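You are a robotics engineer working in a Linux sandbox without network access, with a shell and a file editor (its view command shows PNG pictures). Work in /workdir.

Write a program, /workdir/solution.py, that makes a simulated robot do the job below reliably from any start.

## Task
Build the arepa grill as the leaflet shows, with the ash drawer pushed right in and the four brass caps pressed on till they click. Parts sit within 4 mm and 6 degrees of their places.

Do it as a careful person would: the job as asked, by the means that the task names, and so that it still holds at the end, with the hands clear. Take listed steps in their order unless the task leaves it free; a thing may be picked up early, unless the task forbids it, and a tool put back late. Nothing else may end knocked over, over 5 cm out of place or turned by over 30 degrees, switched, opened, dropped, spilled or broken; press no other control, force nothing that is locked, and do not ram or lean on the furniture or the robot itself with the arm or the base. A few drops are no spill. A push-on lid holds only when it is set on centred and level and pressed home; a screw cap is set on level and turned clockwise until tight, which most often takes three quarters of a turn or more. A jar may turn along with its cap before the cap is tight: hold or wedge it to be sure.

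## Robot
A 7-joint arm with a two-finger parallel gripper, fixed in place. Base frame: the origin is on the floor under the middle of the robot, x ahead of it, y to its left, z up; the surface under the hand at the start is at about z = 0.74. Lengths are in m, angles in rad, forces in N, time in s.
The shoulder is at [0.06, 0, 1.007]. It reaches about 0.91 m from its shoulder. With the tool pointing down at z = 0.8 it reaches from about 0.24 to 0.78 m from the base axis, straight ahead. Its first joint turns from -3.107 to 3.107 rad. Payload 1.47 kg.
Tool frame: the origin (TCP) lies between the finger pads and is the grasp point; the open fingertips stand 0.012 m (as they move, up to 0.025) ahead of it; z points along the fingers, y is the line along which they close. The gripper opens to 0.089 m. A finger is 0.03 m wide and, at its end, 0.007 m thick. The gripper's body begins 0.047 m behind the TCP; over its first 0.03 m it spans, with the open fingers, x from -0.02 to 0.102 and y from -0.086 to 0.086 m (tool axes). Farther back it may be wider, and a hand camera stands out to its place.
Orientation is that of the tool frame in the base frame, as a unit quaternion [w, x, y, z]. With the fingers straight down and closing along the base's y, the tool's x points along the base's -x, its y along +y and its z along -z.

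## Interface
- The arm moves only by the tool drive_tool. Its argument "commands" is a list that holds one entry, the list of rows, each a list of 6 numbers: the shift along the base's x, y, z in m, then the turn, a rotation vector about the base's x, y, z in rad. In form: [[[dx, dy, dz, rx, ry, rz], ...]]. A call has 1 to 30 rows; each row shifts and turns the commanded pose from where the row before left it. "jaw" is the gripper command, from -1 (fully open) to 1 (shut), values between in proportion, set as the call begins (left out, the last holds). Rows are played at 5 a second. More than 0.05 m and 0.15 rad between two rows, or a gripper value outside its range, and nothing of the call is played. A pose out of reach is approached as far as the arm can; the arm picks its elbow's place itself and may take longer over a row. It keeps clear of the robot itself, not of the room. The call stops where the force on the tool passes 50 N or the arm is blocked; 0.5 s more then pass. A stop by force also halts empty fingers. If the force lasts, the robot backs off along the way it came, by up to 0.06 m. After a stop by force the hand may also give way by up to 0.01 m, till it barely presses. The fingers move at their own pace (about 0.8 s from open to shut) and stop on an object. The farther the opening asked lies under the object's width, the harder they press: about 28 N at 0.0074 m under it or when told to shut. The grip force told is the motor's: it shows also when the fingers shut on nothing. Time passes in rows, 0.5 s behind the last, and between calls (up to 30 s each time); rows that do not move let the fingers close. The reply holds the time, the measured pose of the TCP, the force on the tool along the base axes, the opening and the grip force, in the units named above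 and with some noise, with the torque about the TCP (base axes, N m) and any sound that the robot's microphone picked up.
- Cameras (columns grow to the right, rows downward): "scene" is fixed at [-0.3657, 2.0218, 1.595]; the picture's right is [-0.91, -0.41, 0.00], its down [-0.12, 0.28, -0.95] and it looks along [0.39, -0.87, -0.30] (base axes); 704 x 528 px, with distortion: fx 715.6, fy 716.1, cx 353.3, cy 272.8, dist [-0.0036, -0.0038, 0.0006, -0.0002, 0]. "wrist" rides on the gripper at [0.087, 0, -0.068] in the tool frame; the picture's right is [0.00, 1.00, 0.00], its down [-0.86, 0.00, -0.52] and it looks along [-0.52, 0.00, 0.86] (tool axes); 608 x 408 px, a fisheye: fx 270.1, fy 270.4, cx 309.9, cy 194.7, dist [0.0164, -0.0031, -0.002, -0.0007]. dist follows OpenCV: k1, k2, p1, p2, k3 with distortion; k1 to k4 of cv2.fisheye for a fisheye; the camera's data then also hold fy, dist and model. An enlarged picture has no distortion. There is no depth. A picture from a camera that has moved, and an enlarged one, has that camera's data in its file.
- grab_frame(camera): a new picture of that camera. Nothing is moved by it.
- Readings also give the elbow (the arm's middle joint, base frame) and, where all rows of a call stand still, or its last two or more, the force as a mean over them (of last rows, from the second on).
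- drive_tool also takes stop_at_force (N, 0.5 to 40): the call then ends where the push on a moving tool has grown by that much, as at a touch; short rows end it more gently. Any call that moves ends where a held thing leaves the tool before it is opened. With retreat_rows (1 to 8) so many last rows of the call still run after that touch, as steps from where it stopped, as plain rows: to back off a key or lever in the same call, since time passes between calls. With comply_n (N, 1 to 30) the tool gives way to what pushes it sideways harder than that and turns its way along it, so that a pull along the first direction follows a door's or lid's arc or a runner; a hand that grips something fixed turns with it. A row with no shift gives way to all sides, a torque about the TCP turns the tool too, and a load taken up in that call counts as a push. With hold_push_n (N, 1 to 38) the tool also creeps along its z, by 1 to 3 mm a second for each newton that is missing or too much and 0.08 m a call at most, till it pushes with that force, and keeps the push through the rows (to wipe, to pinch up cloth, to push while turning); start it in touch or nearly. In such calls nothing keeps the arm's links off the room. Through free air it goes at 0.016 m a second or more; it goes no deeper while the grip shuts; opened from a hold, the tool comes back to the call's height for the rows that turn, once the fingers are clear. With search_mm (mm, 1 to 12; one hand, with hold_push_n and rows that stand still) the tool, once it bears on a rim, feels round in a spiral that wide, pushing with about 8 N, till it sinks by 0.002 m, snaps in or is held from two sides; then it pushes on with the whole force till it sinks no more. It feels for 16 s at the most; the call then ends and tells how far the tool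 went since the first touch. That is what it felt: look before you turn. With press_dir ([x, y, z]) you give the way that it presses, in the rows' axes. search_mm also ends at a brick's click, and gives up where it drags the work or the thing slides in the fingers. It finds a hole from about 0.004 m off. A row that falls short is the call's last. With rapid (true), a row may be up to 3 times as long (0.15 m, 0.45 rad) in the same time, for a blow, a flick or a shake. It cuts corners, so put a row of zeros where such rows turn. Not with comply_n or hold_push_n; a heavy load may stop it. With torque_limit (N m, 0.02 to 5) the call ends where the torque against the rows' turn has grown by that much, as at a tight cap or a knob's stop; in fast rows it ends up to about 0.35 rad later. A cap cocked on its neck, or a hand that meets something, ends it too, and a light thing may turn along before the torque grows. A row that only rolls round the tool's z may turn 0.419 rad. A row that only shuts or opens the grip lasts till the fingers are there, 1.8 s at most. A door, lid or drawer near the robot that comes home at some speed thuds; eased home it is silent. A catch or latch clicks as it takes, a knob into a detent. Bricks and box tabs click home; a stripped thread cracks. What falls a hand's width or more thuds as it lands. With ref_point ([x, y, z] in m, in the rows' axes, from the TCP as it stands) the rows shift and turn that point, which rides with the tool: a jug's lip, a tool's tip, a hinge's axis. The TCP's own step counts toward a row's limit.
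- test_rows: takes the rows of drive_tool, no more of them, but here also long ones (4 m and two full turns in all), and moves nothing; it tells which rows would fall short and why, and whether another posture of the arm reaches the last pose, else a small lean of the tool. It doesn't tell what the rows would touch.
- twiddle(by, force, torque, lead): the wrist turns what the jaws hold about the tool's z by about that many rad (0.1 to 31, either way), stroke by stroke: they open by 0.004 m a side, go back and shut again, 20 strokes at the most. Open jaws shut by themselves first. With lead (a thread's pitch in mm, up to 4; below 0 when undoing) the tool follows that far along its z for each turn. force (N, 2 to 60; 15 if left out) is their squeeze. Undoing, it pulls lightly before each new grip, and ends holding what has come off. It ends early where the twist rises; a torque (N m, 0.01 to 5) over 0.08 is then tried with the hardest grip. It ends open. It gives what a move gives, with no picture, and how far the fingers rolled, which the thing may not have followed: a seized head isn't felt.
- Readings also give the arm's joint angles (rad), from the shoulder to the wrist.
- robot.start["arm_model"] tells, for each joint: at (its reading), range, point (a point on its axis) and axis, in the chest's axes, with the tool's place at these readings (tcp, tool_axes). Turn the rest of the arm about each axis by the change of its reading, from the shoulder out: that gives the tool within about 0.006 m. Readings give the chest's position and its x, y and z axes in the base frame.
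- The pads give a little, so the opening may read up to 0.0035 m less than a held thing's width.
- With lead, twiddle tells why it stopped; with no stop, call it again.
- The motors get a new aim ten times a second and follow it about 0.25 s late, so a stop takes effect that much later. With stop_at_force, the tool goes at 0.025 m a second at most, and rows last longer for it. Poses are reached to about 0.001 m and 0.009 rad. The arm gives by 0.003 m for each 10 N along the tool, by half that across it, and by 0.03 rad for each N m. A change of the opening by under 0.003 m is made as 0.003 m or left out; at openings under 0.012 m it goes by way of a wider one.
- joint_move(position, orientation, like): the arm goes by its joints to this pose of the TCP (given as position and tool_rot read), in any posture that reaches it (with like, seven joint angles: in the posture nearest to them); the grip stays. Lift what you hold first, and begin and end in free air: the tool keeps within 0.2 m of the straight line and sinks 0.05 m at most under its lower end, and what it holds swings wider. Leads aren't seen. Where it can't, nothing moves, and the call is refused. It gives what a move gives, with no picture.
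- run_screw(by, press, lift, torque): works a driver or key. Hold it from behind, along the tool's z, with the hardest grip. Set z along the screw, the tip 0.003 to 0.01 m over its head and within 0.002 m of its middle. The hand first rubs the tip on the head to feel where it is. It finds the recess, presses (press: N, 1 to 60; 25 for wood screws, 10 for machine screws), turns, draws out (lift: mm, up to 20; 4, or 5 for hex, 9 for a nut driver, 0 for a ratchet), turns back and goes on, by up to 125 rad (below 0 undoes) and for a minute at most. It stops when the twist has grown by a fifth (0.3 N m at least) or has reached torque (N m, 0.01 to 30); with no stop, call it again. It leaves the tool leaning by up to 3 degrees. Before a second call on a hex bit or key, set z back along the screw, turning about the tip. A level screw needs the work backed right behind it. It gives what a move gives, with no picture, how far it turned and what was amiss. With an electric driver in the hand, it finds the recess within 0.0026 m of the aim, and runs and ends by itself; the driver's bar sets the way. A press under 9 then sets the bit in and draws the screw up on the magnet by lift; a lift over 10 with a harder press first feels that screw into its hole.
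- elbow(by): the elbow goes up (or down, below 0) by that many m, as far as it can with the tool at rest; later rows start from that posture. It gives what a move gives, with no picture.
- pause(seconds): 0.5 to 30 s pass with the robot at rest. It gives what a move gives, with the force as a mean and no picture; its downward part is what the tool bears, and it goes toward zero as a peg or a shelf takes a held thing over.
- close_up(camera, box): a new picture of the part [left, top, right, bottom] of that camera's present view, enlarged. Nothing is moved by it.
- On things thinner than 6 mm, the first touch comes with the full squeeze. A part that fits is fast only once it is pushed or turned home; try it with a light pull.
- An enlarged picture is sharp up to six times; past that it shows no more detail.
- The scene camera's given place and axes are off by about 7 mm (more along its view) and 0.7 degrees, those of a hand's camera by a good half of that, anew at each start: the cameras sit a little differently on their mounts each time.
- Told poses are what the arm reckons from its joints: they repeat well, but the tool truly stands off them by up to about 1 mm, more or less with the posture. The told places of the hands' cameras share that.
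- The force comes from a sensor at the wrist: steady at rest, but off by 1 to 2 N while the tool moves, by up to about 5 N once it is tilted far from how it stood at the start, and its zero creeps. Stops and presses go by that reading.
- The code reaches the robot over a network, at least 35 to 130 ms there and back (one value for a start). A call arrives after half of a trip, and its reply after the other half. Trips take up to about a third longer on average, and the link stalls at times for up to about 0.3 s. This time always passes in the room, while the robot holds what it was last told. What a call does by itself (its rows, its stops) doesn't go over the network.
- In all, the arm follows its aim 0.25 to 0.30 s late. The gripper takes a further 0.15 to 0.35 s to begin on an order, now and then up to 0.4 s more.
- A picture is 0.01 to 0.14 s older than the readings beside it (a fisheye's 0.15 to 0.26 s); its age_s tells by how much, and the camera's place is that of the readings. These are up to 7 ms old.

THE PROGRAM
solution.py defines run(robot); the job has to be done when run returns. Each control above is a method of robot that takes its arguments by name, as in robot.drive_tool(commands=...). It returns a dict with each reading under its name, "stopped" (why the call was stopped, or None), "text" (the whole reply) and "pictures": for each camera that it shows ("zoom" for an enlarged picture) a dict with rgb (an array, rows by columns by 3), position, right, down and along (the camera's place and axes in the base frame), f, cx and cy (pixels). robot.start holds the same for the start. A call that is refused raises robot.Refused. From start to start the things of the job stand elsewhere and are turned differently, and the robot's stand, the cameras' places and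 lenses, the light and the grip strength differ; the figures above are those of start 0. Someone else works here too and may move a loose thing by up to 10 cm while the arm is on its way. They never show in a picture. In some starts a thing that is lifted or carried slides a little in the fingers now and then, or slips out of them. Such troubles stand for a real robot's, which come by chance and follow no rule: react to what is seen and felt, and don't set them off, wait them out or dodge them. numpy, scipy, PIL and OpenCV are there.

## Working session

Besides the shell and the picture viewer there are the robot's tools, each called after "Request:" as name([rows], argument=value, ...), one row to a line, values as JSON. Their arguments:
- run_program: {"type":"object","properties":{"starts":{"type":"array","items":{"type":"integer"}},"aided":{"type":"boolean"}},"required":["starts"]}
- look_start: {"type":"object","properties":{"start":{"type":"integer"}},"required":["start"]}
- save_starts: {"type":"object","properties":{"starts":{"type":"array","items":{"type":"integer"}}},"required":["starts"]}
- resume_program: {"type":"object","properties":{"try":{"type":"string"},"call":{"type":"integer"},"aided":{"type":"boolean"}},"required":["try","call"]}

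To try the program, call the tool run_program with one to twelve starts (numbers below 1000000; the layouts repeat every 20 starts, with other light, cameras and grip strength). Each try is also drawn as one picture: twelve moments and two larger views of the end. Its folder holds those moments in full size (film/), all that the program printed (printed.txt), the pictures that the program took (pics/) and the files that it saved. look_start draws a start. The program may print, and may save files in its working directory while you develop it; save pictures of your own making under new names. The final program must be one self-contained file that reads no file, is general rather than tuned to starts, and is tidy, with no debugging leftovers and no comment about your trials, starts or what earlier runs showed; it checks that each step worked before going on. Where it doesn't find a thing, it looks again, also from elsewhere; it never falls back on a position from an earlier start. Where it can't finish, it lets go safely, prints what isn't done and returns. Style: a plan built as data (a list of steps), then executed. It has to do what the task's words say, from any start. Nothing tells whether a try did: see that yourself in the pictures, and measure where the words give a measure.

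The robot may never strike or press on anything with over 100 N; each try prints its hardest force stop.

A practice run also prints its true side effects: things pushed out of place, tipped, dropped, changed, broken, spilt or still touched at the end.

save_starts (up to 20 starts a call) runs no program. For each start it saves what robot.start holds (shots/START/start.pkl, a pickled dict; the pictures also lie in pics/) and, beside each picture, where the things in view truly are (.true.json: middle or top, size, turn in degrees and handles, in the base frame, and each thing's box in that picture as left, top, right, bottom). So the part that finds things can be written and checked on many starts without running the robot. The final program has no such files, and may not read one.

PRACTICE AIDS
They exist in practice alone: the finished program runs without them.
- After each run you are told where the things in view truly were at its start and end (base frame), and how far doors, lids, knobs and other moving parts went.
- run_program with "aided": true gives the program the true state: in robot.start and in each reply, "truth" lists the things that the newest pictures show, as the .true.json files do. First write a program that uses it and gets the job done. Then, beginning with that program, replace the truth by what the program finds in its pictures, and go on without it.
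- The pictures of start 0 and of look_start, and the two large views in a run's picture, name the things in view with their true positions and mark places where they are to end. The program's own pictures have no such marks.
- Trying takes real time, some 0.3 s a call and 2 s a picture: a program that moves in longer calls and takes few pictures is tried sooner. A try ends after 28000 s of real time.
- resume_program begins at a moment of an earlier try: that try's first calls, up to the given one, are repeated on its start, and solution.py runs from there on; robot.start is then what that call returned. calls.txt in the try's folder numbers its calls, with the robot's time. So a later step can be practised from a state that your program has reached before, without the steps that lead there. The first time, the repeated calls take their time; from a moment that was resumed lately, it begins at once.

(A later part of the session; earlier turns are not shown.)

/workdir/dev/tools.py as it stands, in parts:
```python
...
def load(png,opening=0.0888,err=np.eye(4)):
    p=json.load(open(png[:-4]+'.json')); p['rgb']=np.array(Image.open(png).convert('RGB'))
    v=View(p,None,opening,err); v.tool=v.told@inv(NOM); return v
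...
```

```bash
cd /workdir && cat src/30_vision.py src/35_bench.py
```

```text
# ------------------------------------------------------------------------------------- pictures

class View:
    """One picture, with its lens, its told place, and the hand as it stood then."""

    def __init__(self, picture, tool, opening, mount_error):
        self.rgb = np.asarray(picture["rgb"])
        self.focal = np.array([picture["f"], picture.get("fy", picture["f"])])
        self.centre = np.array([picture["cx"], picture["cy"]])
        self.fisheye = np.array(picture["dist"]) if picture.get("model") == "fisheye" else None
        self.told = shift(*picture["position"])
        axes = np.column_stack([picture["right"], picture["down"], picture["along"]])
        self.told[:3, :3] = Rotation.from_matrix(axes).as_matrix()
        self.pose = self.told @ mount_error
        self.tool, self.opening = tool, opening
        smooth = cv2.GaussianBlur(self.rgb.astype(np.float32), (0, 0), 0.7)
        self.slopes = [cv2.Sobel(smooth, -1, *order, scale=1 / 8) for order in ((1, 0), (0, 1))]

    def lens(self, points):
        """The pixels of points that are given in the camera's axes."""
        if self.fisheye is None:
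            return points[..., :2] / np.maximum(points[..., 2:], 1e-4) * self.focal + self.centre
        across = np.maximum(np.hypot(points[..., 0], points[..., 1]), 1e-12)
        angle = np.arctan2(across, points[..., 2])
        bent = angle * np.polyval(np.r_[self.fisheye[::-1], 1], np.minimum(angle, 1.4) ** 2)
        return points[..., :2] * (bent / across)[..., None] * self.focal + self.centre

    def project(self, points):
        return self.lens(apply(inv(self.pose), points))

    def shows(self, pixels, margin=4):
        size = np.array(self.rgb.shape[1::-1])
        inside = ((pixels > margin) & (pixels < size - 1 - margin)).all(axis=-1)
        if self.fisheye is not None:
            inside &= np.linalg.norm(pixels - self.centre, axis=-1) < 0.47 * size[0]
        return inside

    def first_hits(self, rays, things):
        """Depth and normal where rays from the camera meet the hand or the (shape, pose) things."""
        depth, normal = np.full(len(rays), np.inf), np.zeros((len(rays), 3))
        for shape, pose in [*things, (finger_shape(round(self.opening, 3)), self.tool)]:
            far, facing = shape.cast(apply(inv(pose), self.pose[:3, 3]), rays @ pose[:3, :3])
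            nearer = far < depth
            depth[nearer], normal[nearer] = far[nearer], facing[nearer] @ pose[:3, :3].T
        return depth, normal


def sample(image, pixels):
    """The image's values at an array of pixel places."""
    grid = pixels.reshape(len(pixels), -1, 2).astype(np.float32)
    values = cv2.remap(image, grid, None, cv2.INTER_LINEAR, borderMode=cv2.BORDER_REPLICATE)
    return values.reshape(pixels.shape[:-1] + image.shape[2:])


class Trace:
    """The edges of a posed shape that a view should show, and the picture's edges beside them."""

    PITCH = 9

    def __init__(self, view, shape, pose, others):
        self.view = view
        eye = view.pose[:3, 3]
        pixel = np.linalg.norm(apply(pose, shape.middle) - eye) / view.focal[0]
        edge, fraction = shape.edge_samples(apply(inv(pose), eye), self.PITCH * pixel)
        ends = shape.corners[shape.edges[edge]]
        along = unit(ends[:, 1] - ends[:, 0]) @ pose[:3, :3].T
        local = ends[:, 0] + (ends[:, 1] - ends[:, 0]) * fraction[:, None]
        points = apply(pose, local)
        pixels = view.project(points)
        aside = np.cross(along, unit(points - eye))
        kept = np.flatnonzero(view.shows(pixels) & (np.linalg.norm(aside, axis=1) > 0.25))
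        sight = points[kept] - eye
        distance = np.linalg.norm(sight, axis=1)
        (left, left_face), (right, right_face) = (
            view.first_hits(unit(sight + side * unit(aside[kept])), [(shape, pose), *others])
            for side in (-0.02 * MM, 0.02 * MM))
        unhidden = np.minimum(left, right) > distance - 0.5 * MM
        stands_out = np.maximum(left, right) > distance + 0.7 * MM
        kept = kept[unhidden & (stands_out | ((left_face * right_face).sum(axis=1) < 0.9))]
        self.edge, self.fraction = edge[kept], fraction[kept]
        self.local, self.pixels = local[kept], pixels[kept]
        self.tangent = unit(view.project(points[kept] + 0.1 * MM * along[kept]) - self.pixels)
        self.normal = self.tangent[:, ::-1] * [1, -1]

    def offsets(self, camera_from_shape):
        """How far each sample moves across its edge, in pixels, with the shape posed otherwise."""
        return ((self.view.lens(apply(camera_from_shape, self.local)) - self.pixels) * self.normal).sum(axis=1)

    def scan(self, reach):
        """For each sample and each offset up to reach: how surely, and just where, an edge runs."""
        across = np.arange(-reach, reach + 1)
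        grid = (self.pixels[:, None, None] + across[:, None, None] * self.normal[:, None, None]
                + np.linspace(-4.5, 4.5, 7)[:, None] * self.tangent[:, None, None])
        slope_x, slope_y = (sample(slope, grid) for slope in self.view.slopes)
        cos, sin = self.normal.T.astype(np.float32)[:, :, None, None, None]
        power = ((cos * slope_x + sin * slope_y).mean(axis=2) ** 2).sum(axis=2)
        clutter = ((cos * slope_y - sin * slope_x) ** 2).mean(axis=2).sum(axis=2)
        clutter = ndimage.uniform_filter1d(clutter, 3, axis=1)
        size = np.sqrt(power)
        before, after = np.roll(size, 1, axis=1), np.roll(size, -1, axis=1)
        peak = (size > before) & (size >= after)
        peak[:, [0, -1]] = False
        sure = peak * power / (power + 2 * clutter + 0.3)
        sure *= size / (ndimage.maximum_filter1d(size, 7, axis=1) + 1e-6)
        place = across + peak * 0.5 * (after - before) / np.maximum(2 * size - before - after, 1e-6)
        return sure ** 2, place


Fit = namedtuple("Fit", "pose support samples")


def align(traces, placings, spread, search=True):
    """Finds the numbers that lay the traces on the pictures' edges.

    placings(numbers) gives each trace's shape in its camera's axes, and spread tells how far each
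    number is expected to be off zero. Returns the numbers and, for each sample, how well an edge
    bears it out.
    """
    free = np.flatnonzero(spread)
    basis = np.diag(spread)[free]

    def offsets(scaled):
        return np.concatenate([t.offsets(p) for t, p in zip(traces, placings(scaled @ basis))])

    rates = np.column_stack([offsets(0.01 * row) / 0.01 for row in np.eye(len(free))])
    swing = np.percentile(np.linalg.norm(rates, axis=1), 90)
    reach = int(np.clip(2.2 * swing + 4, 6, 70)) if search else 5
    sure, place = (np.vstack(part) for part in zip(*(t.scan(reach) for t in traces)))
    rows = np.arange(len(sure))
    best = np.zeros(len(free))
    if search:
        rng = np.random.default_rng(0)
        few = rows[::len(rows) // 500 + 1]
        seeds, width = best[None], 1.0
        while True:
            blur = max(1.0, width * swing / (9 if len(free) <= 3 else 5))
            bell = -np.arange(-3 * int(blur), 3 * int(blur) + 1) ** 2 / (2 * blur ** 2)
            field = np.exp(ndimage.grey_dilation(np.log(sure[few] + 1e-6), structure=bell[None]))
            field[:, [0, -1]] = 0
            tries = np.vstack([seeds, rng.choice(seeds, 2000) + width * rng.standard_normal((2000, len(free)))])
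            columns = np.clip(np.rint(tries @ rates[few].T).astype(int) + reach, 0, 2 * reach)
            merit = field[np.arange(len(few)), columns].mean(axis=1) * np.exp(-0.01 * (tries ** 2).sum(axis=1))
            seeds = tries[np.argsort(-merit)[:20]]
            if width * swing < 1.5:
                break
            width *= 0.45
        best = seeds[0]
    for blur in (1.5, 1.2, 1.0, 0.8, 0.7, 0.7):
        miss = place - offsets(best)[:, None]
        pull = sure * np.exp(-miss ** 2 / (2 * blur ** 2))
        nearest = pull.argmax(axis=1)
        weight = pull[rows, nearest]
        stiffness = (rates.T * weight) @ rates + np.eye(len(free))
        best = best + np.linalg.solve(stiffness, rates.T @ (weight * miss[rows, nearest]) - best)
    borne = (sure * (np.abs(place - offsets(best)[:, None]) < 1.5)).max(axis=1)
    return best @ basis, np.minimum(borne / 0.4, 1)


def fit(shape, pose, views, spread, others=(), pivot=None, search=True):
    """Moves a shape, from the given pose, onto its edges in the views.

    spread gives the expected shifts and turns along the axes of pivot, a frame within the shape.
    """
    pivot = np.eye(4) if pivot is None else pivot
    borne = np.zeros(0)
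    for scale in (1.0, 0.25, 0.0) if search else (0.0,):
        traces = [t for t in (Trace(view, shape, pose, others) for view in views) if len(t.local)]
        if sum(len(t.local) for t in traces) < 8:
            return Fit(pose, 0.0, 0)

        def moved(numbers):
            return pose @ pivot @ twist(numbers) @ inv(pivot)

        numbers, borne = align(traces, lambda n: [inv(t.view.pose) @ moved(n) for t in traces],
                               np.asarray(spread) * (scale or 0.25), search=scale > 0)
        pose = moved(numbers)
    return Fit(pose, borne.mean(), len(borne))


# ------------------------------------------------------------------------- the bench from above

CELL = 2.5 * MM
GRID_X, GRID_Y = np.arange(0.15, 1.1, CELL), np.arange(-0.85, 0.85, CELL)
GRID = np.stack(np.meshgrid(GRID_X, GRID_Y, indexing="ij"), axis=-1)


def cell_of(points):
    cells = np.rint((np.asarray(points)[..., :2] - GRID[0, 0]) / CELL).astype(int)
    return np.clip(cells, 0, np.array(GRID.shape[:2]) - 1)


def values_at(grid, points):
    return grid[tuple(np.moveaxis(cell_of(points), -1, 0))]


def disc(radius):
    cells = int(round(radius / CELL))
    return (np.hypot(*np.mgrid[-cells:cells + 1, -cells:cells + 1]) <= cells + 0.3).astype(np.uint8)


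def grown(mask, radius):
    return cv2.dilate(mask.astype(np.uint8), disc(radius)) > 0


def shrunk(mask, radius):
    return ~grown(~mask, radius)


def filled(size, cells):
    """A mask of the convex hull of some cells."""
    hull = cv2.convexHull(np.ascontiguousarray(cells[:, ::-1], np.int32))
    return cv2.fillConvexPoly(np.zeros(size, np.uint8), hull, 1) > 0


def footprint(shape, pose):
    return np.any([filled(GRID.shape[:2], cell_of(apply(pose, solid))) for solid in shape.solids], axis=0)


def hidden_by(view, things):
    """The pixels of a view that the (shape, pose) things cover."""
    mask = np.zeros(view.rgb.shape[:2], bool)
    for shape, pose in things:
        for solid in shape.solids:
            points = np.vstack([solid] + [(solid + corner) / 2 for corner in solid[:16]])
            pixels = np.clip(view.project(apply(pose, points)), -2000, 2000)
            mask |= filled(mask.shape, np.rint(pixels[:, ::-1]))
    return mask


def top_views(views, height, held=()):
    """Each view's colours on a level plane, and how near it was (zero where it didn't see)."""
    points = np.dstack([GRID, np.full(GRID.shape[:2], height)])
    for view in views:
        pixels = view.project(points)
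        hidden = hidden_by(view, [(finger_shape(round(view.opening, 3)), view.tool)]
                           + [(shape, view.tool @ pose) for shape, pose in held])
        seen = view.shows(pixels) & (sample(ndimage.maximum_filter(hidden, 9).astype(np.float32), pixels) == 0)
        colours = sample(cv2.GaussianBlur(view.rgb.astype(np.float32), (0, 0), 0.8), pixels)
        yield colours, seen / np.linalg.norm(points - view.pose[:3, 3], axis=2)


def tint(colours, one, other):
    return np.log((colours[..., one] + 6) / (colours[..., other] + 6))


class Bench:
    """What some views show of the bench: its bare top, and the things that lie on it."""

    PLANE = 15 * MM

    def __init__(self, views, height, held=()):
        self.views, self.height = views, height
        colours, nearness = map(np.array, zip(*top_views(views, height + self.PLANE, held)))
        self.colours = np.take_along_axis(colours, nearness.argmax(axis=0)[None, ..., None], axis=0)[0]
        self.seen = nearness.max(axis=0) > 0
        near = nearness.max(axis=0) > np.percentile(nearness.max(axis=0)[self.seen], 50)
        paint = np.percentile(tint(self.colours, 0, 1)[near], 20)
        self.covered = self.seen & (tint(self.colours, 0, 1) > 0.42 * paint)
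        bare = np.any([(nearness > 0) & (tint(colours, 0, 1) < 0.5 * paint)
                       for colours, nearness in top_views(views, height, held)], axis=0)
        self.bare = shrunk(grown(bare, 5 * MM), 5 * MM)
        wide = np.argwhere(shrunk(self.bare, 20 * MM))
        self.top = grown(filled(bare.shape, wide), 20 * MM) if len(wide) else self.bare

    def candidates(self, name, taken, count):
        """The likeliest poses of a large part that lies flat, going by its outline alone."""
        covered = (self.covered & ~taken).astype(np.float32)[::2, ::2]
        bare = (self.seen & ~self.covered).astype(np.float32)[::2, ::2]
        yaws, scores = np.arange(0, 360 if name == "drawer" else 180, 5) * DEG, []
        for yaw in yaws:
            inside = np.any([filled((91, 91), np.rint(apply(turn(z=yaw), solid)[:, :2] / (2 * CELL)) + 45)
                             for solid in SHAPES[name].solids], axis=0)
            whole = ndimage.binary_closing(inside, iterations=2)
            rim = ndimage.binary_dilation(whole, iterations=4) & ~ndimage.binary_dilation(whole)
            border = whole & ~ndimage.binary_erosion(whole, iterations=4)
            inner = inside / inside.sum() + border / border.sum()
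            scores.append(cv2.filter2D(covered, -1, inner / 2) + cv2.filter2D(bare, -1, rim / rim.sum()))
        scores = np.array(scores)
        peaks = np.argwhere((scores == ndimage.maximum_filter(scores, (7, 9, 9), mode="wrap")) & (scores > 1.15))
        peaks = peaks[np.argsort(-scores[tuple(peaks.T)])[:count]]
        return [(flat(*GRID[2 * i, 2 * j], self.height, yaws[k]), scores[k, i, j] / 2) for k, i, j in peaks]

    def find(self, name, others=()):
        """The pose of a large part, or None; the others are (shape, pose) pairs known already."""
        taken = np.any([np.zeros_like(self.seen)] + [footprint(*other) for other in others], axis=0)
        best, best_merit = None, 0.3
        for start, outline in self.candidates(name, taken, 4):
            views = sorted(self.views, key=lambda view: apart(view.pose, start)[0])[:2]
            for half_turn in (0, np.pi) if name in ("base", "rack") else (0,):
                found = fit(packed_shape(name), start @ turn(z=half_turn), views, [7 * MM, 7 * MM, 0, 0, 0, 3 * DEG])
                if found.support * outline > best_merit:
                    best, best_merit = found.pose, found.support * outline
        return best

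    def caps(self):
        """The poses of the brass caps that lie about, the surest first."""
        brass = (tint(self.colours, 1, 2) > 0.45) & (np.abs(tint(self.colours, 0, 1) - 0.1) < 0.4) & self.seen
        inside = disc(12 * MM)
        ring = disc(27 * MM) - np.pad(disc(20 * MM), 3)
        score = (cv2.filter2D(brass.astype(np.float32), -1, inside / inside.sum())
                 - 1.5 * cv2.filter2D(brass.astype(np.float32), -1, ring / ring.sum()))
        score = ndimage.gaussian_filter(score, 1) * self.top
        peaks = np.argwhere((score == ndimage.maximum_filter(score, 11)) & (score > 0.35))
        return [shift(*GRID[i, j], self.height) for i, j in peaks[np.argsort(-score[tuple(peaks.T)])]]
```

```bash
cd /workdir && cat src/40_arm.py dev/tools.py dev/t1.py dev/e7.py show.py
```

```text
# ------------------------------------------------------------------------------------------ arm

FULL_OPENING = 0.0888
SHOULDER = np.array([0.06, 0.0, 1.007])
STILL = np.zeros(6)


class Trouble(Exception):
    """A step did not go as it should."""


def hand(point, yaw, lean=0.0):
    """A tool pose, fingers down. The camera is on the side that yaw points to; lean swings the
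    fingers toward that side."""
    return flat(*point, yaw) @ turn(x=np.pi) @ turn(y=lean)


def heading(tool):
    """The yaw of a tool pose."""
    return np.arctan2(tool[0, 1], -tool[1, 1])


def bearing(tool):
    return np.arctan2(tool[1, 3], tool[0, 3] - SHOULDER[0])


def wrist_roll(tool):
    """About how far the last joint is turned in this pose."""
    wrist = tool @ shift(z=-0.2)
    return wrap(bearing(wrist) - heading(tool))


def within_reach(tool):
    """Whether the wrist is neither too far from the shoulder, too near it, nor rolled too far."""
    axis = tool[:3, 2]
    out = tool[:3, 3] - 0.247 * axis - SHOULDER
    across = np.linalg.norm(out - axis * (out @ axis))
    return 0.125 < np.hypot(across - 0.076, out @ axis) < 0.642 and abs(wrist_roll(tool)) < 166 * DEG


class Arm:
    """The robot's controls in terms of poses."""

    def __init__(self, robot):
        self.robot = robot
        self.read(robot.start)
        self.aim = self.pose
        self.mount_error = np.eye(4)
        self.wide = View(robot.start["pictures"]["wrist"], self.pose, self.opening, self.mount_error)
        self.mount = inv(self.pose) @ self.wide.told

    def read(self, reply):
        self.pose = shift(*reply["position"])
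        self.pose[:3, :3] = Rotation.from_quat(np.roll(reply["tool_rot"], -1)).as_matrix()
        self.opening = reply["grip_width"]
        self.force = np.array(reply.get("mean force", reply["wrist_force"]))
        self.roll = reply["joint angles"][-1]
        self.stopped, self.text = reply["stopped"], reply["text"]

    def drive(self, rows, **options):
        """Plays the rows; tells whether all of them were played and reached."""
        for first in range(0, len(rows), 30):
            some = rows[first:first + 30]
            self.read(self.robot.drive_tool(commands=[[list(map(float, row)) for row in some]], **options))
            if self.stopped or "out of reach" in self.text:
                self.aim = self.pose
                return False
            for row in some:
                self.aim = stepped(self.aim, row)
        return True

    def rows_through(self, goals, pace):
        """Rows that lead through the poses, each leg eased in and out, within the wrist's roll."""
        rows, start, roll = [], self.aim, self.roll
        for goal in goals:
            swing = wrap(heading(goal) - heading(start))
            roll += wrap(wrist_roll(goal) - wrist_roll(start) + swing) - swing
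            if abs(roll) > 185 * DEG:
                swing, roll = swing + np.sign(roll) * 2 * np.pi, wrap(roll)
            rest = step_between(start, stepped(goal, np.r_[0, 0, 0, 0, 0, -swing]))
            count = int(max(np.linalg.norm(rest[:3]) / 0.048, (abs(swing) + np.linalg.norm(rest[3:])) / 0.145) / pace) + 1
            shares = np.r_[0.5, np.ones(count - 1), 0.5] if count > 1 else np.ones(1)
            last = start
            for done in np.cumsum(shares) / shares.sum():
                here = stepped(stepped(start, rest * done), np.r_[0, 0, 0, 0, 0, swing * done])
                rows.append(step_between(last, here))
                last = here
            start = goal
        return rows

    def move(self, *goals, pace=1.0, opening=None):
        """Goes through free air and comes to rest."""
        options = {} if opening is None else {"jaw": 1 - 2 * opening / FULL_OPENING}
        if not self.drive(self.rows_through(goals, pace) + [STILL, STILL], **options):
            raise Trouble("the arm was stopped" if self.stopped else "a pose is out of reach")

    def settle(self, goal):
        """Goes through free air to a pose and corrects what is left over."""
        self.move(goal, pace=0.6)
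        for _ in range(2):
            distance, angle = apart(self.pose, goal)
            if distance < 0.35 * MM and angle < 0.2 * DEG:
                break
            self.drive([step_between(self.pose, goal), STILL, STILL])
        self.aim = goal

    def feel(self, goal, force, stride=5 * MM, **options):
        """Goes straight and slowly toward a pose till the push has grown by force; tells whether
        it got there."""
        start, step = self.aim, step_between(self.aim, goal)
        count = int(max(np.linalg.norm(step[:3]) / stride, np.linalg.norm(step[3:]) / 0.05)) + 1
        if self.drive([step / count] * count, stop_at_force=force, **options):
            return True
        done = (self.pose[:3, 3] - start[:3, 3]) @ step[:3] / max(step[:3] @ step[:3], 1e-12)
        self.aim = stepped(start, step * np.clip(done, 0, 1))
        return False

    def grip(self, opening):
        self.drive([STILL], jaw=1 - 2 * opening / FULL_OPENING)

    def rest(self):
        self.read(self.robot.pause(seconds=0.5))

    def view(self, picture):
        view = View(picture, self.pose, self.opening, self.mount_error)
        view.tool = view.told @ inv(self.mount)
        return view

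    def look(self):
        """The hand camera's whole picture."""
        return self.view(self.robot.grab_frame(camera="wrist")["pictures"]["wrist"])

    def look_at(self, points, margin=6):
        """An enlarged picture that holds the points."""
        size = np.array(self.wide.rgb.shape[1::-1])
        pixels = self.wide.lens(apply(inv(self.pose @ self.mount @ self.mount_error), points))
        pixels = np.clip(pixels, self.wide.centre - 190, self.wide.centre + 190)
        middle = (pixels.min(axis=0) + pixels.max(axis=0)) / 2
        half = np.maximum(np.ptp(pixels, axis=0) / 2 + margin, 40)
        frame = np.r_[np.maximum(middle - half, 0), np.minimum(middle + half, size)]
        return self.view(self.robot.close_up(camera="wrist", box=[int(v) for v in frame])["pictures"]["zoom"])

import glob,json,pickle,sys
from PIL import Image
for _f in sorted(glob.glob('/workdir/src/*.py')): exec(open(_f).read())
np.set_printoptions(precision=4,suppress=True,linewidth=160)
NOM=shift(0.0868,0,-0.0671); NOM[:3,:3]=np.array([[0,1,0],[-.8561,0,-.5169],[-.5169,0,.8561]]).T
def load(png,opening=0.0888,err=np.eye(4)):
    p=json.load(open(png[:-4]+'.json')); p['rgb']=np.array(Image.open(png).convert('RGB'))
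    v=View(p,None,opening,err); v.tool=v.told@inv(NOM); return v
def draw(view,things,others=(),k=1.5,crop=None):
    im=(255*(view.rgb/255.)**0.7).astype(np.uint8); im=cv2.resize(im,None,fx=k,fy=k,interpolation=cv2.INTER_CUBIC)
    for i,(s,p) in enumerate(things):
        t=Trace(view,s,p,list(others)+[x for j,x in enumerate(things) if j!=i])
        if not len(t.local): continue
        sure,place=t.scan(5); b=(sure*(np.abs(place)<1.5)).max(axis=1)
        for u,bb,tg in zip(t.pixels,b,t.tangent):
            a=((u+.5)*k-.5)
            cv2.line(im,tuple(np.rint((a-tg*1.5)*16).astype(int)),tuple(np.rint((a+tg*1.5)*16).astype(int)),(0,255,0) if bb>.25 else (255,0,0),1,cv2.LINE_AA,4)
    return im
def sheet(ims,cols,out='pics/m.png'):
    h=max(i.shape[0] for i in ims);w=max(i.shape[1] for i in ims)
    o=np.zeros((h*((len(ims)+cols-1)//cols),w*cols,3),np.uint8)
    for n,i in enumerate(ims): o[n//cols*h:n//cols*h+i.shape[0],n%cols*w:n%cols*w+i.shape[1]]=i
    Image.fromarray(o).save(out)
def pfit(build,dims,free,poses,views,pspread,err=np.eye(4),espread=np.zeros(6),perview=np.zeros(6),blurs=(4,4,3,3,2,2,1.5,1,1,.8),others=(),which=None):
    """parametric fit. poses: list of object poses; which: list of (view idx,pose idx)"""
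    dims=dict(dims); poses=[p.copy() for p in poses]; pv=np.zeros((len(views),6))
    which=which or [(i,j) for i in range(len(views)) for j in range(len(poses))]
    for blur in blurs:
        sh=Shape(build(**dims))
        for v,d in zip(views,pv): v.pose=v.told@err@twist(d)
        tr=[(i,j,Trace(views[i],sh,poses[j],list(others)+[(sh,p) for jj,p in enumerate(poses) if jj!=j and (i,jj) in which])) for i,j in which]
        tr=[x for x in tr if len(x[2].local)]
        sp=np.r_[np.ones(len(free))*2,np.tile(pspread,len(poses)),espread,np.tile(perview,len(views))]
        a=len(free);b=a+6*len(poses)
        def off(x):
            d=dict(dims)
            for n,v in zip(free,x): d[n]+=v
            C=np.vstack(build(**d))*MM; o=[]
            for i,j,t in tr:
                e=C[sh.edges[t.edge]]; t.local=e[:,0]+(e[:,1]-e[:,0])*t.fraction[:,None]
                o.append(t.offsets(inv(views[i].told@err@twist(x[b:b+6])@twist(pv[i]+x[b+6+6*i:b+12+6*i]))@poses[j]@twist(x[a+6*j:a+6*j+6])))
            return np.concatenate(o)
        fr=np.flatnonzero(sp); J=np.column_stack([off(np.eye(len(sp))[i]*sp[i]*.01)/.01 for i in fr])
        sure,place=(np.vstack(p) for p in zip(*(t.scan(int(3*blur)+2) for _,_,t in tr)))
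        pull=sure*np.exp(-place**2/2/blur**2); n=pull.argmax(1); r=np.arange(len(n)); w=pull[r,n]; m=place[r,n]
        cur=np.r_[np.zeros(b+6),pv.ravel()][fr]/sp[fr]
        H=(J.T*w)@J+np.eye(len(fr)); x=np.zeros(len(sp)); x[fr]=np.linalg.solve(H,J.T@(w*m)-cur)*sp[fr]
        for nn,v in zip(free,x): dims[nn]+=v
        poses=[p@twist(x[a+6*j:a+6*j+6]) for j,p in enumerate(poses)]; err=err@twist(x[b:b+6]); pv+=x[b+6:].reshape(-1,6)
    for v,d in zip(views,pv): v.pose=v.told@err@twist(d)
    sd=np.sqrt(np.diag(np.linalg.inv(H)))[:a]*2*.5
    print(' '.join(f'{k}={dims[k]:.2f}({s:.2f})' for k,s in zip(free,sd)),'| rms %.2f w %.2f n %d'%(np.sqrt((w*m*m).sum()/w.sum()),w.mean(),len(w)))
    for p in poses: print('  pose',p[:3,3],Rotation.from_matrix(p[:3,:3]).as_euler('xyz',degrees=True).round(2))
    return dims,poses,err
def m6(n,err=None):
    global _m6
    if '_m6' not in globals(): _m6=pickle.load(open('/workdir/data/m6.pkl','rb'))
    p,s=_m6[n]; q=s['tool_rot']; T=shift(*s['position']); T[:3,:3]=Rotation.from_quat(q[1:]+q[:1]).as_matrix()
    return View(p,T,s['grip_width'],np.load('/workdir/dev/err6.npy') if err is None else err)
import inspect
dd=lambda f:{k:float(v.default) for k,v in inspect.signature(f).parameters.items()}
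def bp(v,u,P,axis,val):
    C=inv(P)@v.pose; r=C[:3,:3]@np.r_[(np.array(u)-v.centre)/v.focal,1]; e=C[:3,3]; return ((e+r*(val*MM-e[axis])/r[axis])/MM).round(1).tolist()
exec(open('dev/tools.py').read())
import time
ims=[]
for s in (0,2,5,7,8,13):
    d=pickle.load(open(f'data/survey{s}.pkl','rb')); vs=[View(p,T,o,np.eye(4)) for p,T,o in d['survey']]
    t=time.time(); b=Bench(vs,.74); t1=time.time()-t
    im=(255*(b.colours/255)**.7).astype(np.uint8).copy(); known=[]; line=''
    for n in ('rack','base','holder','grate','drawer'):
        P=b.find(n,known)
        if P is None: line+=f' {n} NONE'; continue
        known.append((SHAPES[n],P))
        cs,_=cv2.findContours(footprint(SHAPES[n],P).astype(np.uint8),cv2.RETR_EXTERNAL,cv2.CHAIN_APPROX_NONE); cv2.drawContours(im,cs,-1,(255,0,255),1)
        tr=[x for x in d['truth'] if n in x['name']]
        line+=f" {n} "+(f"{(P[:2,3]-tr[0]['centre'][:2])*1000//1} {wrap(yaw_of(P)-tr[0]['yaw']*DEG)/DEG:.0f}" if tr else f'{P[:2,3].round(3)} {yaw_of(P)/DEG:.0f}')
    caps=b.caps()
    for c in caps: cv2.circle(im,tuple(cell_of(c[:3,3])[::-1].tolist()),9,(255,0,0),1)
    cs,_=cv2.findContours(b.bare.astype(np.uint8),cv2.RETR_LIST,cv2.CHAIN_APPROX_NONE); cv2.drawContours(im,cs,-1,(255,255,0),1)
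    print(s,line,len(caps),'%.1f %.1f'%(t1,time.time()-t)); ims.append(im[20:340,30:650][::-1,::-1])
sheet(ims,3)
import pickle
def run(robot):
    a=Arm(robot); out={'survey':[],'cal':[]}; truth={}
    def note(r):
        for t in r['truth']: truth[t['name'],tuple(t['centre'])]=t
    note(robot.start)
    a.move(shift(z=1.1-a.pose[2,3])@a.pose)
    ys=[0.36,0.15,-0.06,-0.27,-0.46]
    if a.pose[1,3]<0: ys=ys[::-1]
    for y in ys:
        a.move(hand((0.52,y,1.11),0,31*DEG))
        r=robot.grab_frame(camera='wrist'); note(r); out['survey'].append((r['pictures']['wrist'],a.pose,a.opening))
    b=[t for t in truth.values() if 'base' in t['name']][0]; B=flat(*b['centre'][:2],.74,b['yaw']*DEG)
    for yaw,lean,h,back in ((-90,0,.22,.02),(0,0,.22,.02),(90,0,.22,.02),(0,31,.19,0.04)):
        T=hand(B[:3,3]+[0,0,h],yaw*DEG,lean*DEG); T=shift(*(-back*np.array([np.cos(yaw*DEG),np.sin(yaw*DEG),0])))@T
        if not out['cal']: a.move(shift(z=1.1-T[2,3])@T)
        a.move(T); v=a.look_at(apply(B,SHAPES['base'].corners))
        p=dict(rgb=v.rgb,f=v.focal[0],cx=v.centre[0],cy=v.centre[1],position=v.told[:3,3],right=v.told[:3,0],down=v.told[:3,1],along=v.told[:3,2])
        out['cal'].append((p,a.pose,a.opening))
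    out['truth']=list(truth.values()); pickle.dump(out,open('survey.pkl','wb'))
    r=robot.test_rows(commands=[[[0.6,0,0,0,0,0]]]); 
    if b['centre'][0]==0.606: print(r); print(robot.test_rows(commands=[[[0.01,0,0,0,0,0]]]))
import json,sys,pickle,numpy as np
for s in range(20):
    seen={}
    for c in ('scene','wrist'):
        for t in json.load(open(f'shots/{s}/pics/000_{c}.true.json'))['things']:
            seen[(t['name'],tuple(t['centre']))]=t
    st=pickle.load(open(f'shots/{s}/start.pkl','rb'))
    by={}
    for k,t in seen.items(): by.setdefault(t['name'],[]).append(t)
    print(s,st['position'],' '.join(f"{n.split()[-1][:5]}{len(l)}({l[0]['centre'][0]},{l[0]['centre'][1]},{l[0]['yaw']:.0f})" for n,l in by.items() if 'panel' not in n), by['grill base'][0]['foot_top_z'], 'r=%.2f'%np.hypot(by['ash drawer'][0]['centre'][0]-.06,by['ash drawer'][0]['centre'][1]) if 'ash drawer' in by else '')
```

```bash
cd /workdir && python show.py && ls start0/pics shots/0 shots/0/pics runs
```

```text
0 [0.4122, 0.3397, 1.0813] base1(0.522,0.043,-161) post4(0.435,0.39,-90) drawe1(0.724,-0.5,17) grate1(0.643,-0.213,1) bar5(0.399,-0.368,0) [0.74, 0.774] r=0.83
1 [0.4628, -0.0107, 1.0155] base1(0.617,-0.081,103) post4(0.485,0.29,-90) drawe1(0.747,-0.527,50) grate1(0.691,-0.304,0) bar5(0.449,-0.468,0) [0.74, 0.774] r=0.87
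2 [0.4537, 0.0924, 1.0157] base1(0.606,-0.088,91) post4(0.385,0.29,-90) drawe1(0.67,-0.539,-152) grate1(0.584,-0.309,1) bar5(0.349,-0.468,0) [0.74, 0.774] r=0.81
3 [0.2929, -0.3562, 1.084] base1(0.566,-0.021,-153) post4(0.435,0.34,-90) drawe1(0.804,-0.43,-100) grate1(0.637,-0.248,-8) bar5(0.399,-0.418,0) [0.74, 0.774] r=0.86
4 [0.2796, -0.2354, 1.0808] base1(0.575,-0.02,-86) post4(0.385,0.34,-90) drawe1(0.679,-0.445,-123) grate1(0.58,-0.254,4) bar5(0.349,-0.418,0) [0.74, 0.774] r=0.76
5 [0.3329, -0.3112, 0.9883] base1(0.517,-0.074,179) post4(0.385,0.29,-90) drawe1(0.745,-0.493,128) grate1(0.59,-0.277,-18) bar5(0.349,-0.468,0) [0.74, 0.774] r=0.84
6 [0.4185, -0.1977, 1.0182] base1(0.387,0.029,-88) post4(0.385,0.39,-90) drawe1(0.633,-0.408,-5) grate1(0.623,-0.084,-84) bar5(0.349,-0.368,0) [0.74, 0.774] r=0.70
7 [0.4444, -0.1298, 1.0398] base1(0.612,-0.113,-137) post4(0.435,0.24,-90) drawe1(0.68,-0.571,-91) grate1(0.599,-0.343,1) bar5(0.399,-0.518,0) [0.74, 0.774] r=0.84
8 [0.24, -0.2721, 0.9878] base1(0.49,-0.055,-175) post4(0.385,0.24,-90) drawe1(0.693,-0.515,-57) grate1(0.575,-0.264,18) bar5(0.349,-0.518,0) [0.74, 0.774] r=0.82
9 [0.4485, 0.1138, 1.028] base1(0.641,0.012,14) post4(0.485,0.39,-90) drawe1(0.803,-0.429,119) grate1(0.672,-0.207,1) bar5(0.449,-0.368,0) [0.74, 0.774] r=0.86
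10 [0.463, 0.0149, 1.032] base1(0.552,0.105,-24) post4(0.435,0.44,-90) drawe1(0.677,-0.339,106) grate1(0.649,-0.138,-18) bar5(0.399,-0.318,0) [0.74, 0.774] r=0.70
11 [0.4539, 0.2813, 0.9981] base1(0.61,0.035,55) post4(0.435,0.39,-90) drawe1(0.79,-0.434,86) grate1(0.622,-0.202,-1) bar5(0.399,-0.368,0) [0.74, 0.774] r=0.85
12 [0.1747, -0.3447, 1.0033] base1(0.531,-0.077,-135) post4(0.385,0.29,-90) drawe1(0.674,-0.531,55) grate1(0.565,-0.315,0) bar5(0.349,-0.468,0) [0.74, 0.774] r=0.81
13 [0.3694, 0.1734, 1.0414] base1(0.66,-0.035,167) post4(0.535,0.34,-90) drawe1(0.777,-0.49,123) grate1(0.727,-0.242,-1) bar5(0.499,-0.418,0) [0.74, 0.774] r=0.87
14 [0.4355, -0.1558, 1.0088] base1(0.53,-0.059,-89) post4(0.385,0.29,-90) drawe1(0.757,-0.491,-21) grate1(0.571,-0.301,7) bar5(0.349,-0.468,0) [0.74, 0.774] r=0.85
15 [0.3956, -0.2135, 1.059] base1(0.688,0.083,-167) post4(0.535,0.44,-90) drawe1(0.808,-0.439,167) grate1(0.735,-0.137,14) bar5(0.499,-0.318,0) [0.74, 0.774] r=0.87
16 [0.4072, 0.2198, 1.0651] base1(0.519,0.028,5) post4(0.385,0.34,-90) drawe1(0.712,-0.455,82) grate1(0.572,-0.181,22) bar5(0.349,-0.418,0) [0.74, 0.774] r=0.80
17 [0.4152, 0.2023, 1.0176] base1(0.591,0.014,-19) post4(0.435,0.34,-90) drawe1(0.69,-0.388,-80) grate1(0.635,-0.193,1) bar5(0.399,-0.418,0) [0.74, 0.774] r=0.74
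18 [0.246, -0.3251, 1.0311] base1(0.704,-0.039,106) post4(0.535,0.34,-90) drawe1(0.808,-0.428,-97) grate1(0.699,-0.258,-1) bar5(0.499,-0.418,0) [0.74, 0.774] r=0.86
19 [0.3785, 0.1438, 1.0927] base1(0.492,0.022,-71) post4(0.435,0.39,-90) drawe1(0.773,-0.402,79) grate1(0.605,-0.201,0) bar5(0.399,-0.368,0) [0.74, 0.774] r=0.82
runs:
002_start6
003_start6
004_start6
005_start6
006_start2
007_start6
008_start6
009_start0
009_start13
009_start15
009_start18
009_start2
009_start5
009_start7
009_start8

shots/0:
pics
start.pkl

shots/0/pics:
000_scene.json
000_scene.png
000_scene.true.json
000_wrist.json
000_wrist.png
000_wrist.true.json

start0/pics:
000_scene.json
000_scene.png
000_wrist.json
000_wrist.png
```

View /workdir/pics/m.png

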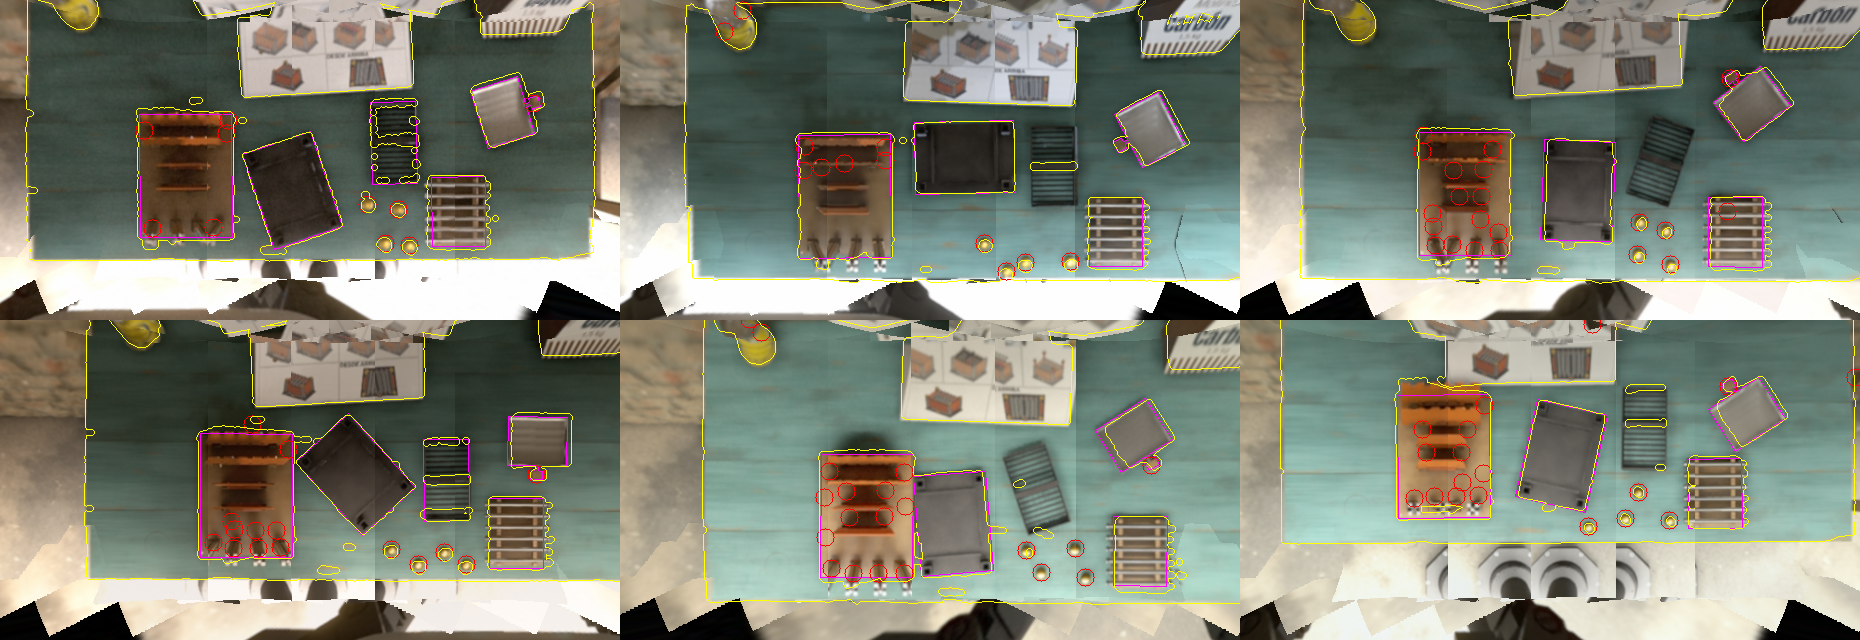

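View /workdir/start0/pics/000_scene.png

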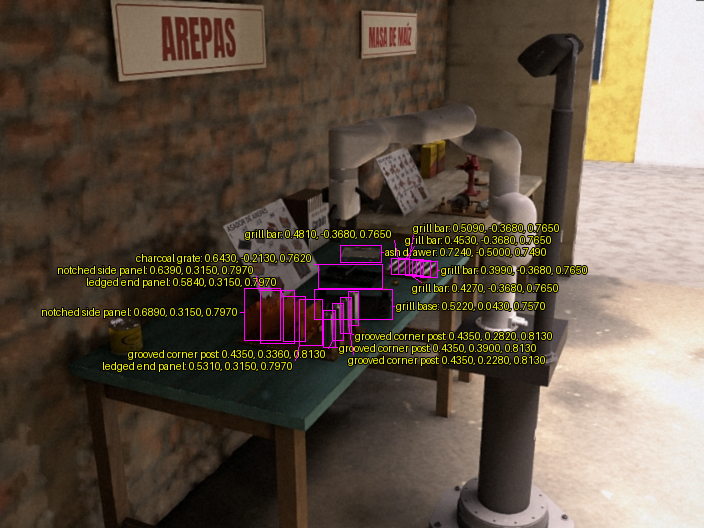

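```bash
cd /workdir && python -c "
import pickle
d=pickle.load(open('data/m6.pkl','rb')); print(list(d.keys()))
k=list(d)[0]; print({a:(b if a!='rgb' else b.shape) for a,b in d[k][0].items()}); print(d[k][1])
d=pickle.load(open('data/survey0.pkl','rb'))
for t in d['truth']: print(t)
"; cat dev/e5.py dev/e6.py; ls runs/009_start0 runs/008_start6
```

```text
['sock0', 'sock1', 'flare', 'base0', 'base1', 'base2', 'post0', 'post1', 'post2', 'rack0', 'rack1', 'rack2', 'rack3', 'grate0', 'grate1', 'grate2', 'drawer0', 'drawer1', 'drawer2', 'bars0', 'bars1', 'bars2', 'cap0', 'cap1', 'cap2', 'cap3', 'cap4', 'held0.589', 'pan0.589', 'held0.484', 'pan0.484', 'pan2', 'pan3']
{'position': array([ 0.4603, -0.0738,  0.9228]), 'right': array([-9.0e-04, -1.0e+00, -3.6e-03]), 'down': array([-1.0e+00,  9.0e-04,  2.2e-03]), 'along': array([-0.0022,  0.0036, -1.    ]), 'f': 2018.1, 'cx': 357.0, 'cy': 270.8, 'age_s': 0.16, 'rgb': (608, 608, 3)}
{'position': [0.421, -0.0738, 0.8205], 'tool_rot': [-0.002, 0.963, 0.0, 0.268], 'grip_width': 0.0888}
{'name': 'grill base', 'centre': [0.522, 0.043, 0.757], 'size': [0.25, 0.18, 0.034], 'yaw': -161.0, 'tilt': 0, 'foot_top_z': [0.74, 0.774]}
{'name': 'grooved corner post', 'centre': [0.435, 0.39, 0.813], 'size': [0.022, 0.022, 0.123], 'yaw': -90.0, 'tilt': 0, 'foot_top_z': [0.752, 0.875]}
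{'name': 'grooved corner post', 'centre': [0.435, 0.336, 0.813], 'size': [0.022, 0.022, 0.123], 'yaw': -90.0, 'tilt': 0, 'foot_top_z': [0.752, 0.875]}
{'name': 'grooved corner post', 'centre': [0.435, 0.282, 0.813], 'size': [0.022, 0.022, 0.123], 'yaw': -90.0, 'tilt': 0, 'foot_top_z': [0.752, 0.875]}
{'name': 'grooved corner post', 'centre': [0.435, 0.228, 0.813], 'size': [0.022, 0.022, 0.123], 'yaw': -90.0, 'tilt': 0, 'foot_top_z': [0.752, 0.875]}
{'name': 'notched side panel', 'centre': [0.689, 0.315, 0.797], 'size': [0.199, 0.003, 0.094], 'yaw': -90.0, 'tilt': 1, 'foot_top_z': [0.75, 0.844]}
{'name': 'ledged end panel', 'centre': [0.584, 0.315, 0.797], 'size': [0.129, 0.019, 0.094], 'yaw': -90.0, 'tilt': 1, 'foot_top_z': [0.75, 0.844]}
{'name': 'notched side panel', 'centre': [0.639, 0.315, 0.797], 'size': [0.199, 0.003, 0.094], 'yaw': -90.0, 'tilt': 1, 'foot_top_z': [0.75, 0.844]}
{'name': 'ledged end panel', 'centre': [0.531, 0.315, 0.797], 'size': [0.129, 0.019, 0.094], 'yaw': -90.0, 'tilt': 1, 'foot_top_z': [0.75, 0.844]}
{'name': 'ash drawer', 'centre': [0.724, -0.5, 0.749], 'size': [0.15, 0.158, 0.019], 'yaw': 17.0, 'tilt': 0, 'foot_top_z': [0.74, 0.759]}
{'name': 'charcoal grate', 'centre': [0.643, -0.213, 0.762], 'size': [0.203, 0.112, 0.044], 'yaw': 1.0, 'tilt': 0, 'foot_top_z': [0.74, 0.784]}
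{'name': 'grill bar', 'centre': [0.399, -0.368, 0.765], 'size': [0.015, 0.16, 0.015], 'yaw': 0.0, 'tilt': 11, 'foot_top_z': [0.756, 0.774]}
{'name': 'grill bar', 'centre': [0.427, -0.368, 0.765], 'size': [0.015, 0.16, 0.015], 'yaw': 0.0, 'tilt': 11, 'foot_top_z': [0.756, 0.774]}
{'name': 'grill bar', 'centre': [0.453, -0.368, 0.765], 'size': [0.015, 0.16, 0.015], 'yaw': 0.0, 'tilt': 11, 'foot_top_z': [0.756, 0.774]}
{'name': 'grill bar', 'centre': [0.481, -0.368, 0.765], 'size': [0.015, 0.16, 0.015], 'yaw': 0.0, 'tilt': 11, 'foot_top_z': [0.756, 0.774]}
{'name': 'grill bar', 'centre': [0.509, -0.368, 0.765], 'size': [0.015, 0.16, 0.015], 'yaw': 0.0, 'tilt': 11, 'foot_top_z': [0.756, 0.774]}
def run(robot):
    m=M(robot)
    def jaw(j,n=1):
        m.st=robot.drive_tool(commands=[[[0]*6]*n],jaw=j)
    def show(t): print(t,m.st['position'],m.st['grip_width'],m.st.get('mean force',m.st['wrist_force']),m.st['wrist_torque'],m.st['stopped'] or '',[ (k,v) for k,v in m.st.items() if k not in robot.start and k[:6] not in('mean f','joints','stoppe')])
    sc=robot.start['pictures']['scene']
    def szoom(P,h):
        v=np.array(P)-sc['position']; u=np.array([v@sc['right'],v@sc['down']])/(v@sc['along'])*sc['f']+[sc['cx'],sc['cy']]
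        return robot.close_up(camera='scene',box=[int(u[0]-h),int(u[1]-h),int(u[0]+h),int(u[1]+h)])
    def tr(r,n): print([(t['centre'],t['yaw'],t['tilt']) for t in r['truth'] if n in t['name']])
    m.jm([0.45,-0.1,1.0],tool(0),[-0.2,0.2,0,1.4,0,1.5,0])
    S=[0.4605,-0.0733,0.774]
    m.view(S,0,90,0.15); m.zoom(S,40)
    m.view(S,0,55,0.15); m.zoom(S,40)
    C=[0.31,-0.05,0.76]; m.view(C,0,85,0.18); m.zoom(C,70)
    # panels held and shown to the scene camera
    jaw(0.5)
    for x in (0.485,0.589):
        m.go([x,0.315,0.96],tool(-90)); show('free'); m.go([x,0.315,0.84],tool(-90)); jaw(1); show('grip')
        m.go([x,0.315,0.99],tool(-90),still=4); show('lift')
        m.go([0.5,0.15,0.99],tool(-90)); robot.grab_frame(camera='wrist')
        m.go([0.5,0.15,0.99],tool(-130)); szoom([0.5,0.15,0.95],90)
        if x<.5:
            m.go([0.5,0.15,0.99],tool(-52)); szoom([0.5,0.15,0.95],70)
            m.go([0.5,0.15,0.99],tool(30)); szoom([0.5,0.15,0.95],70)
        m.go([x,0.315,0.99],tool(-90));m.go([x,0.315,0.99],tool(-90)); m.go([x,0.315,0.88],tool(-90)); m.go([x,0.315,0.84],tool(-90),stop_at_force=10); show('back'); jaw(0.5)
        m.go([x,0.315,0.96],tool(-90))
    m.go([0.55,-0.3,0.96],tool(0))
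    c=np.array([0.633,-0.408,0.749]); k=c+rz(-5)@[-0.04,0.078,0.002]
    R=tool(-5,30); p=k-R[:,2]*0.025
    m.go(p+[0,0,0.1],R); show('above'); m.go(p,R,stop_at_force=6); show('at'); jaw(1,1); show('grip')
    m.go(p+[0,0,0.06],R,still=4); show('lift'); tr(robot.grab_frame(camera='wrist'),'drawer')
    R=tool(-95,30); k=c+rz(-95)@[-0.04,0.078,0.002];p=k-R[:,2]*0.025
    m.go(p+[0,0,0.06],R);m.go(p,R,stop_at_force=8); show('down'); jaw(0.5); m.go(p+[0,0,0.1],R)
    t=[t for t in robot.grab_frame(camera='wrist')['truth'] if 'drawer' in t['name']][0]
    k=np.array(t['centre'])+rz(t['yaw'])@[0,-0.069,0]
    R=tool(t['yaw']+90,25); p=k-R[:,2]*0.025+[0,0,0.0]
    jaw(0);m.go(p+[0,0,0.1],R); show('above'); m.go(p,R,stop_at_force=6); show('at'); jaw(1,1); show('grip')
    m.go(p+[0,0,0.06],R,still=4); show('lift'); tr(szoom(c,60),'drawer')
    m.go(p+[0,0.1,0.12],R);m.go(p+[0,0,0.06],R,still=4); show('lift'); tr(robot.grab_frame(camera='wrist'),'drawer')
def run(robot):
    m=M(robot); out={}
    def jaw(j,n=1):
        m.st=robot.drive_tool(commands=[[[0]*6]*n],jaw=j)
    def show(t): print(t,m.st['position'],m.st['grip_width'],m.st.get('mean force',m.st['wrist_force']),m.st['stopped'] or '')
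    sc=robot.start['pictures']['scene']
    def keep(n,r):
        out[n]=(list(r['pictures'].values())[0],{k:m.st[k] for k in('position','tool_rot','grip_width')}); pickle.dump(out,open('pics.pkl','wb')); return out[n][0]
    def szoom(n,P,h):
        v=np.array(P)-sc['position']; u=np.array([v@sc['right'],v@sc['down']])/(v@sc['along'])*sc['f']+[sc['cx'],sc['cy']]
        keep(n,robot.close_up(camera='scene',box=[int(u[0]-h),int(u[1]-h),int(u[0]+h),int(u[1]+h)]))
    def v(n,P,yaw,el,d,h): m.view(P,yaw,el,d); return keep(n,m.zoom(P,h))
    m.jm([0.45,-0.1,1.0],tool(0),[-0.2,0.2,0,1.4,0,1.5,0])
    B=[0.387,0.029,0.75]; S=[0.4605,-0.0733,0.774]
    v('sock0',S,0,90,.15,40); v('sock1',S,0,55,.15,40); v('flare',[0.31,-0.05,0.76],0,85,.18,70)
    v('base0',B,0,90,.3,130); v('base1',B,0,45,.3,130); v('base2',B,-90,45,.3,130)
    m.go([0.4,0.0,1.05],tool(-90))
    P=[0.385,0.228,0.87]; v('post0',P,-90,90,.17,40); v('post1',P,-90,45,.19,40); v('post2',[0.385,0.228,0.80],-90,30,.25,100)
    v('rack0',[0.55,0.25,0.80],-90,30,.28,110); m.go([0.5,0.2,1.05],tool(-90))
    v('rack1',[0.51,0.315,0.84],-90,90,.22,110); v('rack2',[0.615,0.315,0.84],-90,90,.22,130); v('rack3',[0.5,0.315,0.80],-60,60,.33,140)
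    G=[0.623,-0.084,0.76]; m.go([0.55,0.0,1.05],tool(0))
    v('grate0',G,0,90,.25,130); v('grate1',G,-80,40,.28,130); v('grate2',G,-150,45,.25,130)
    Dr=[0.633,-0.408,0.75]
    v('drawer0',Dr,-90,90,.22,130); v('drawer1',Dr,-160,40,.25,130); v('drawer2',Dr,-185,60,.25,130)
    Bs=[0.417,-0.368,0.765]
    v('bars0',Bs,-90,90,.22,130); v('bars1',Bs,-90,35,.25,110); v('bars2',Bs,0,40,.25,110)
    C=np.array([0.522,-0.136,0.755]); p=v('cap0',C,0,90,.17,60)
    im=p['rgb'].astype(int); ys,xs=np.nonzero((im[...,0]>im[...,2]*1.8)&(im[...,0]>im[...,1])&(im[...,0]>50))
    r=p['along']+p['right']*(xs.mean()-p['cx'])/p['f']+p['down']*(ys.mean()-p['cy'])/p['f']; C=p['position']+r*(0.755-p['position'][2])/r[2]+[0.001,0.002,0]; print(C)
    v('cap1',C,0,30,.18,40); v('cap2',C,-90,45,.17,40)
    jaw(0); m.go(C+[0,0,.1],tool(0)); m.go([C[0],C[1],0.768],tool(0)); show('cap'); jaw(1); show('cap'); m.go(C+[0,0,.1],tool(0),still=3); show('cap')
    keep('cap3',m.zoom(m.p+[0,0,-.018],60))
    m.go([0.5,0.1,1.05],tool(0)); m.go([0.45,0.25,1.15],tool(100,80)); szoom('cap4',m.p+m.R[:,2]*.02,30)
    m.go([0.5,0.1,1.05],tool(0)); m.go([0.5,0.1,0.9],tool(0)); m.go(C+[0,0,.1],tool(0)); m.go([C[0],C[1],0.768],tool(0)); jaw(0.2);m.go(C+[0,0,.2],tool(0))
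    for x in (0.589,0.484):
        m.go([x,0.315,0.96],tool(-90)); m.go([x,0.315,0.84],tool(-90)); jaw(1)
        m.go([x,0.315,0.99],tool(-90),still=4)
        m.go([0.5,0.15,0.99],tool(-90),still=3); keep(f'held{x}',m.zoom([0.5,0.15,0.95],150))
        m.go([0.5,0.15,0.99],tool(-135)); szoom(f'pan{x}',[0.5,0.15,0.95],80)
        if x<.5:
            m.go([0.5,0.15,0.99],tool(-50)); szoom('pan2',[0.5,0.15,0.95],60)
            m.go([0.5,0.15,0.99],tool(35)); szoom('pan3',[0.5,0.15,0.95],60)
        else:
            m.go([x,0.315,0.99],tool(-90));m.go([x,0.315,0.88],tool(-90)); m.go([x,0.315,0.84],tool(-90),stop_at_force=10); jaw(0.5);m.go([x,0.315,0.96],tool(-90))
runs/008_start6:
calls.txt
film
film.png
pics
pics.pkl
printed.txt
solution.py

runs/009_start0:
calls.txt
film
film.png
pics
printed.txt
solution.py
survey.pkl
```

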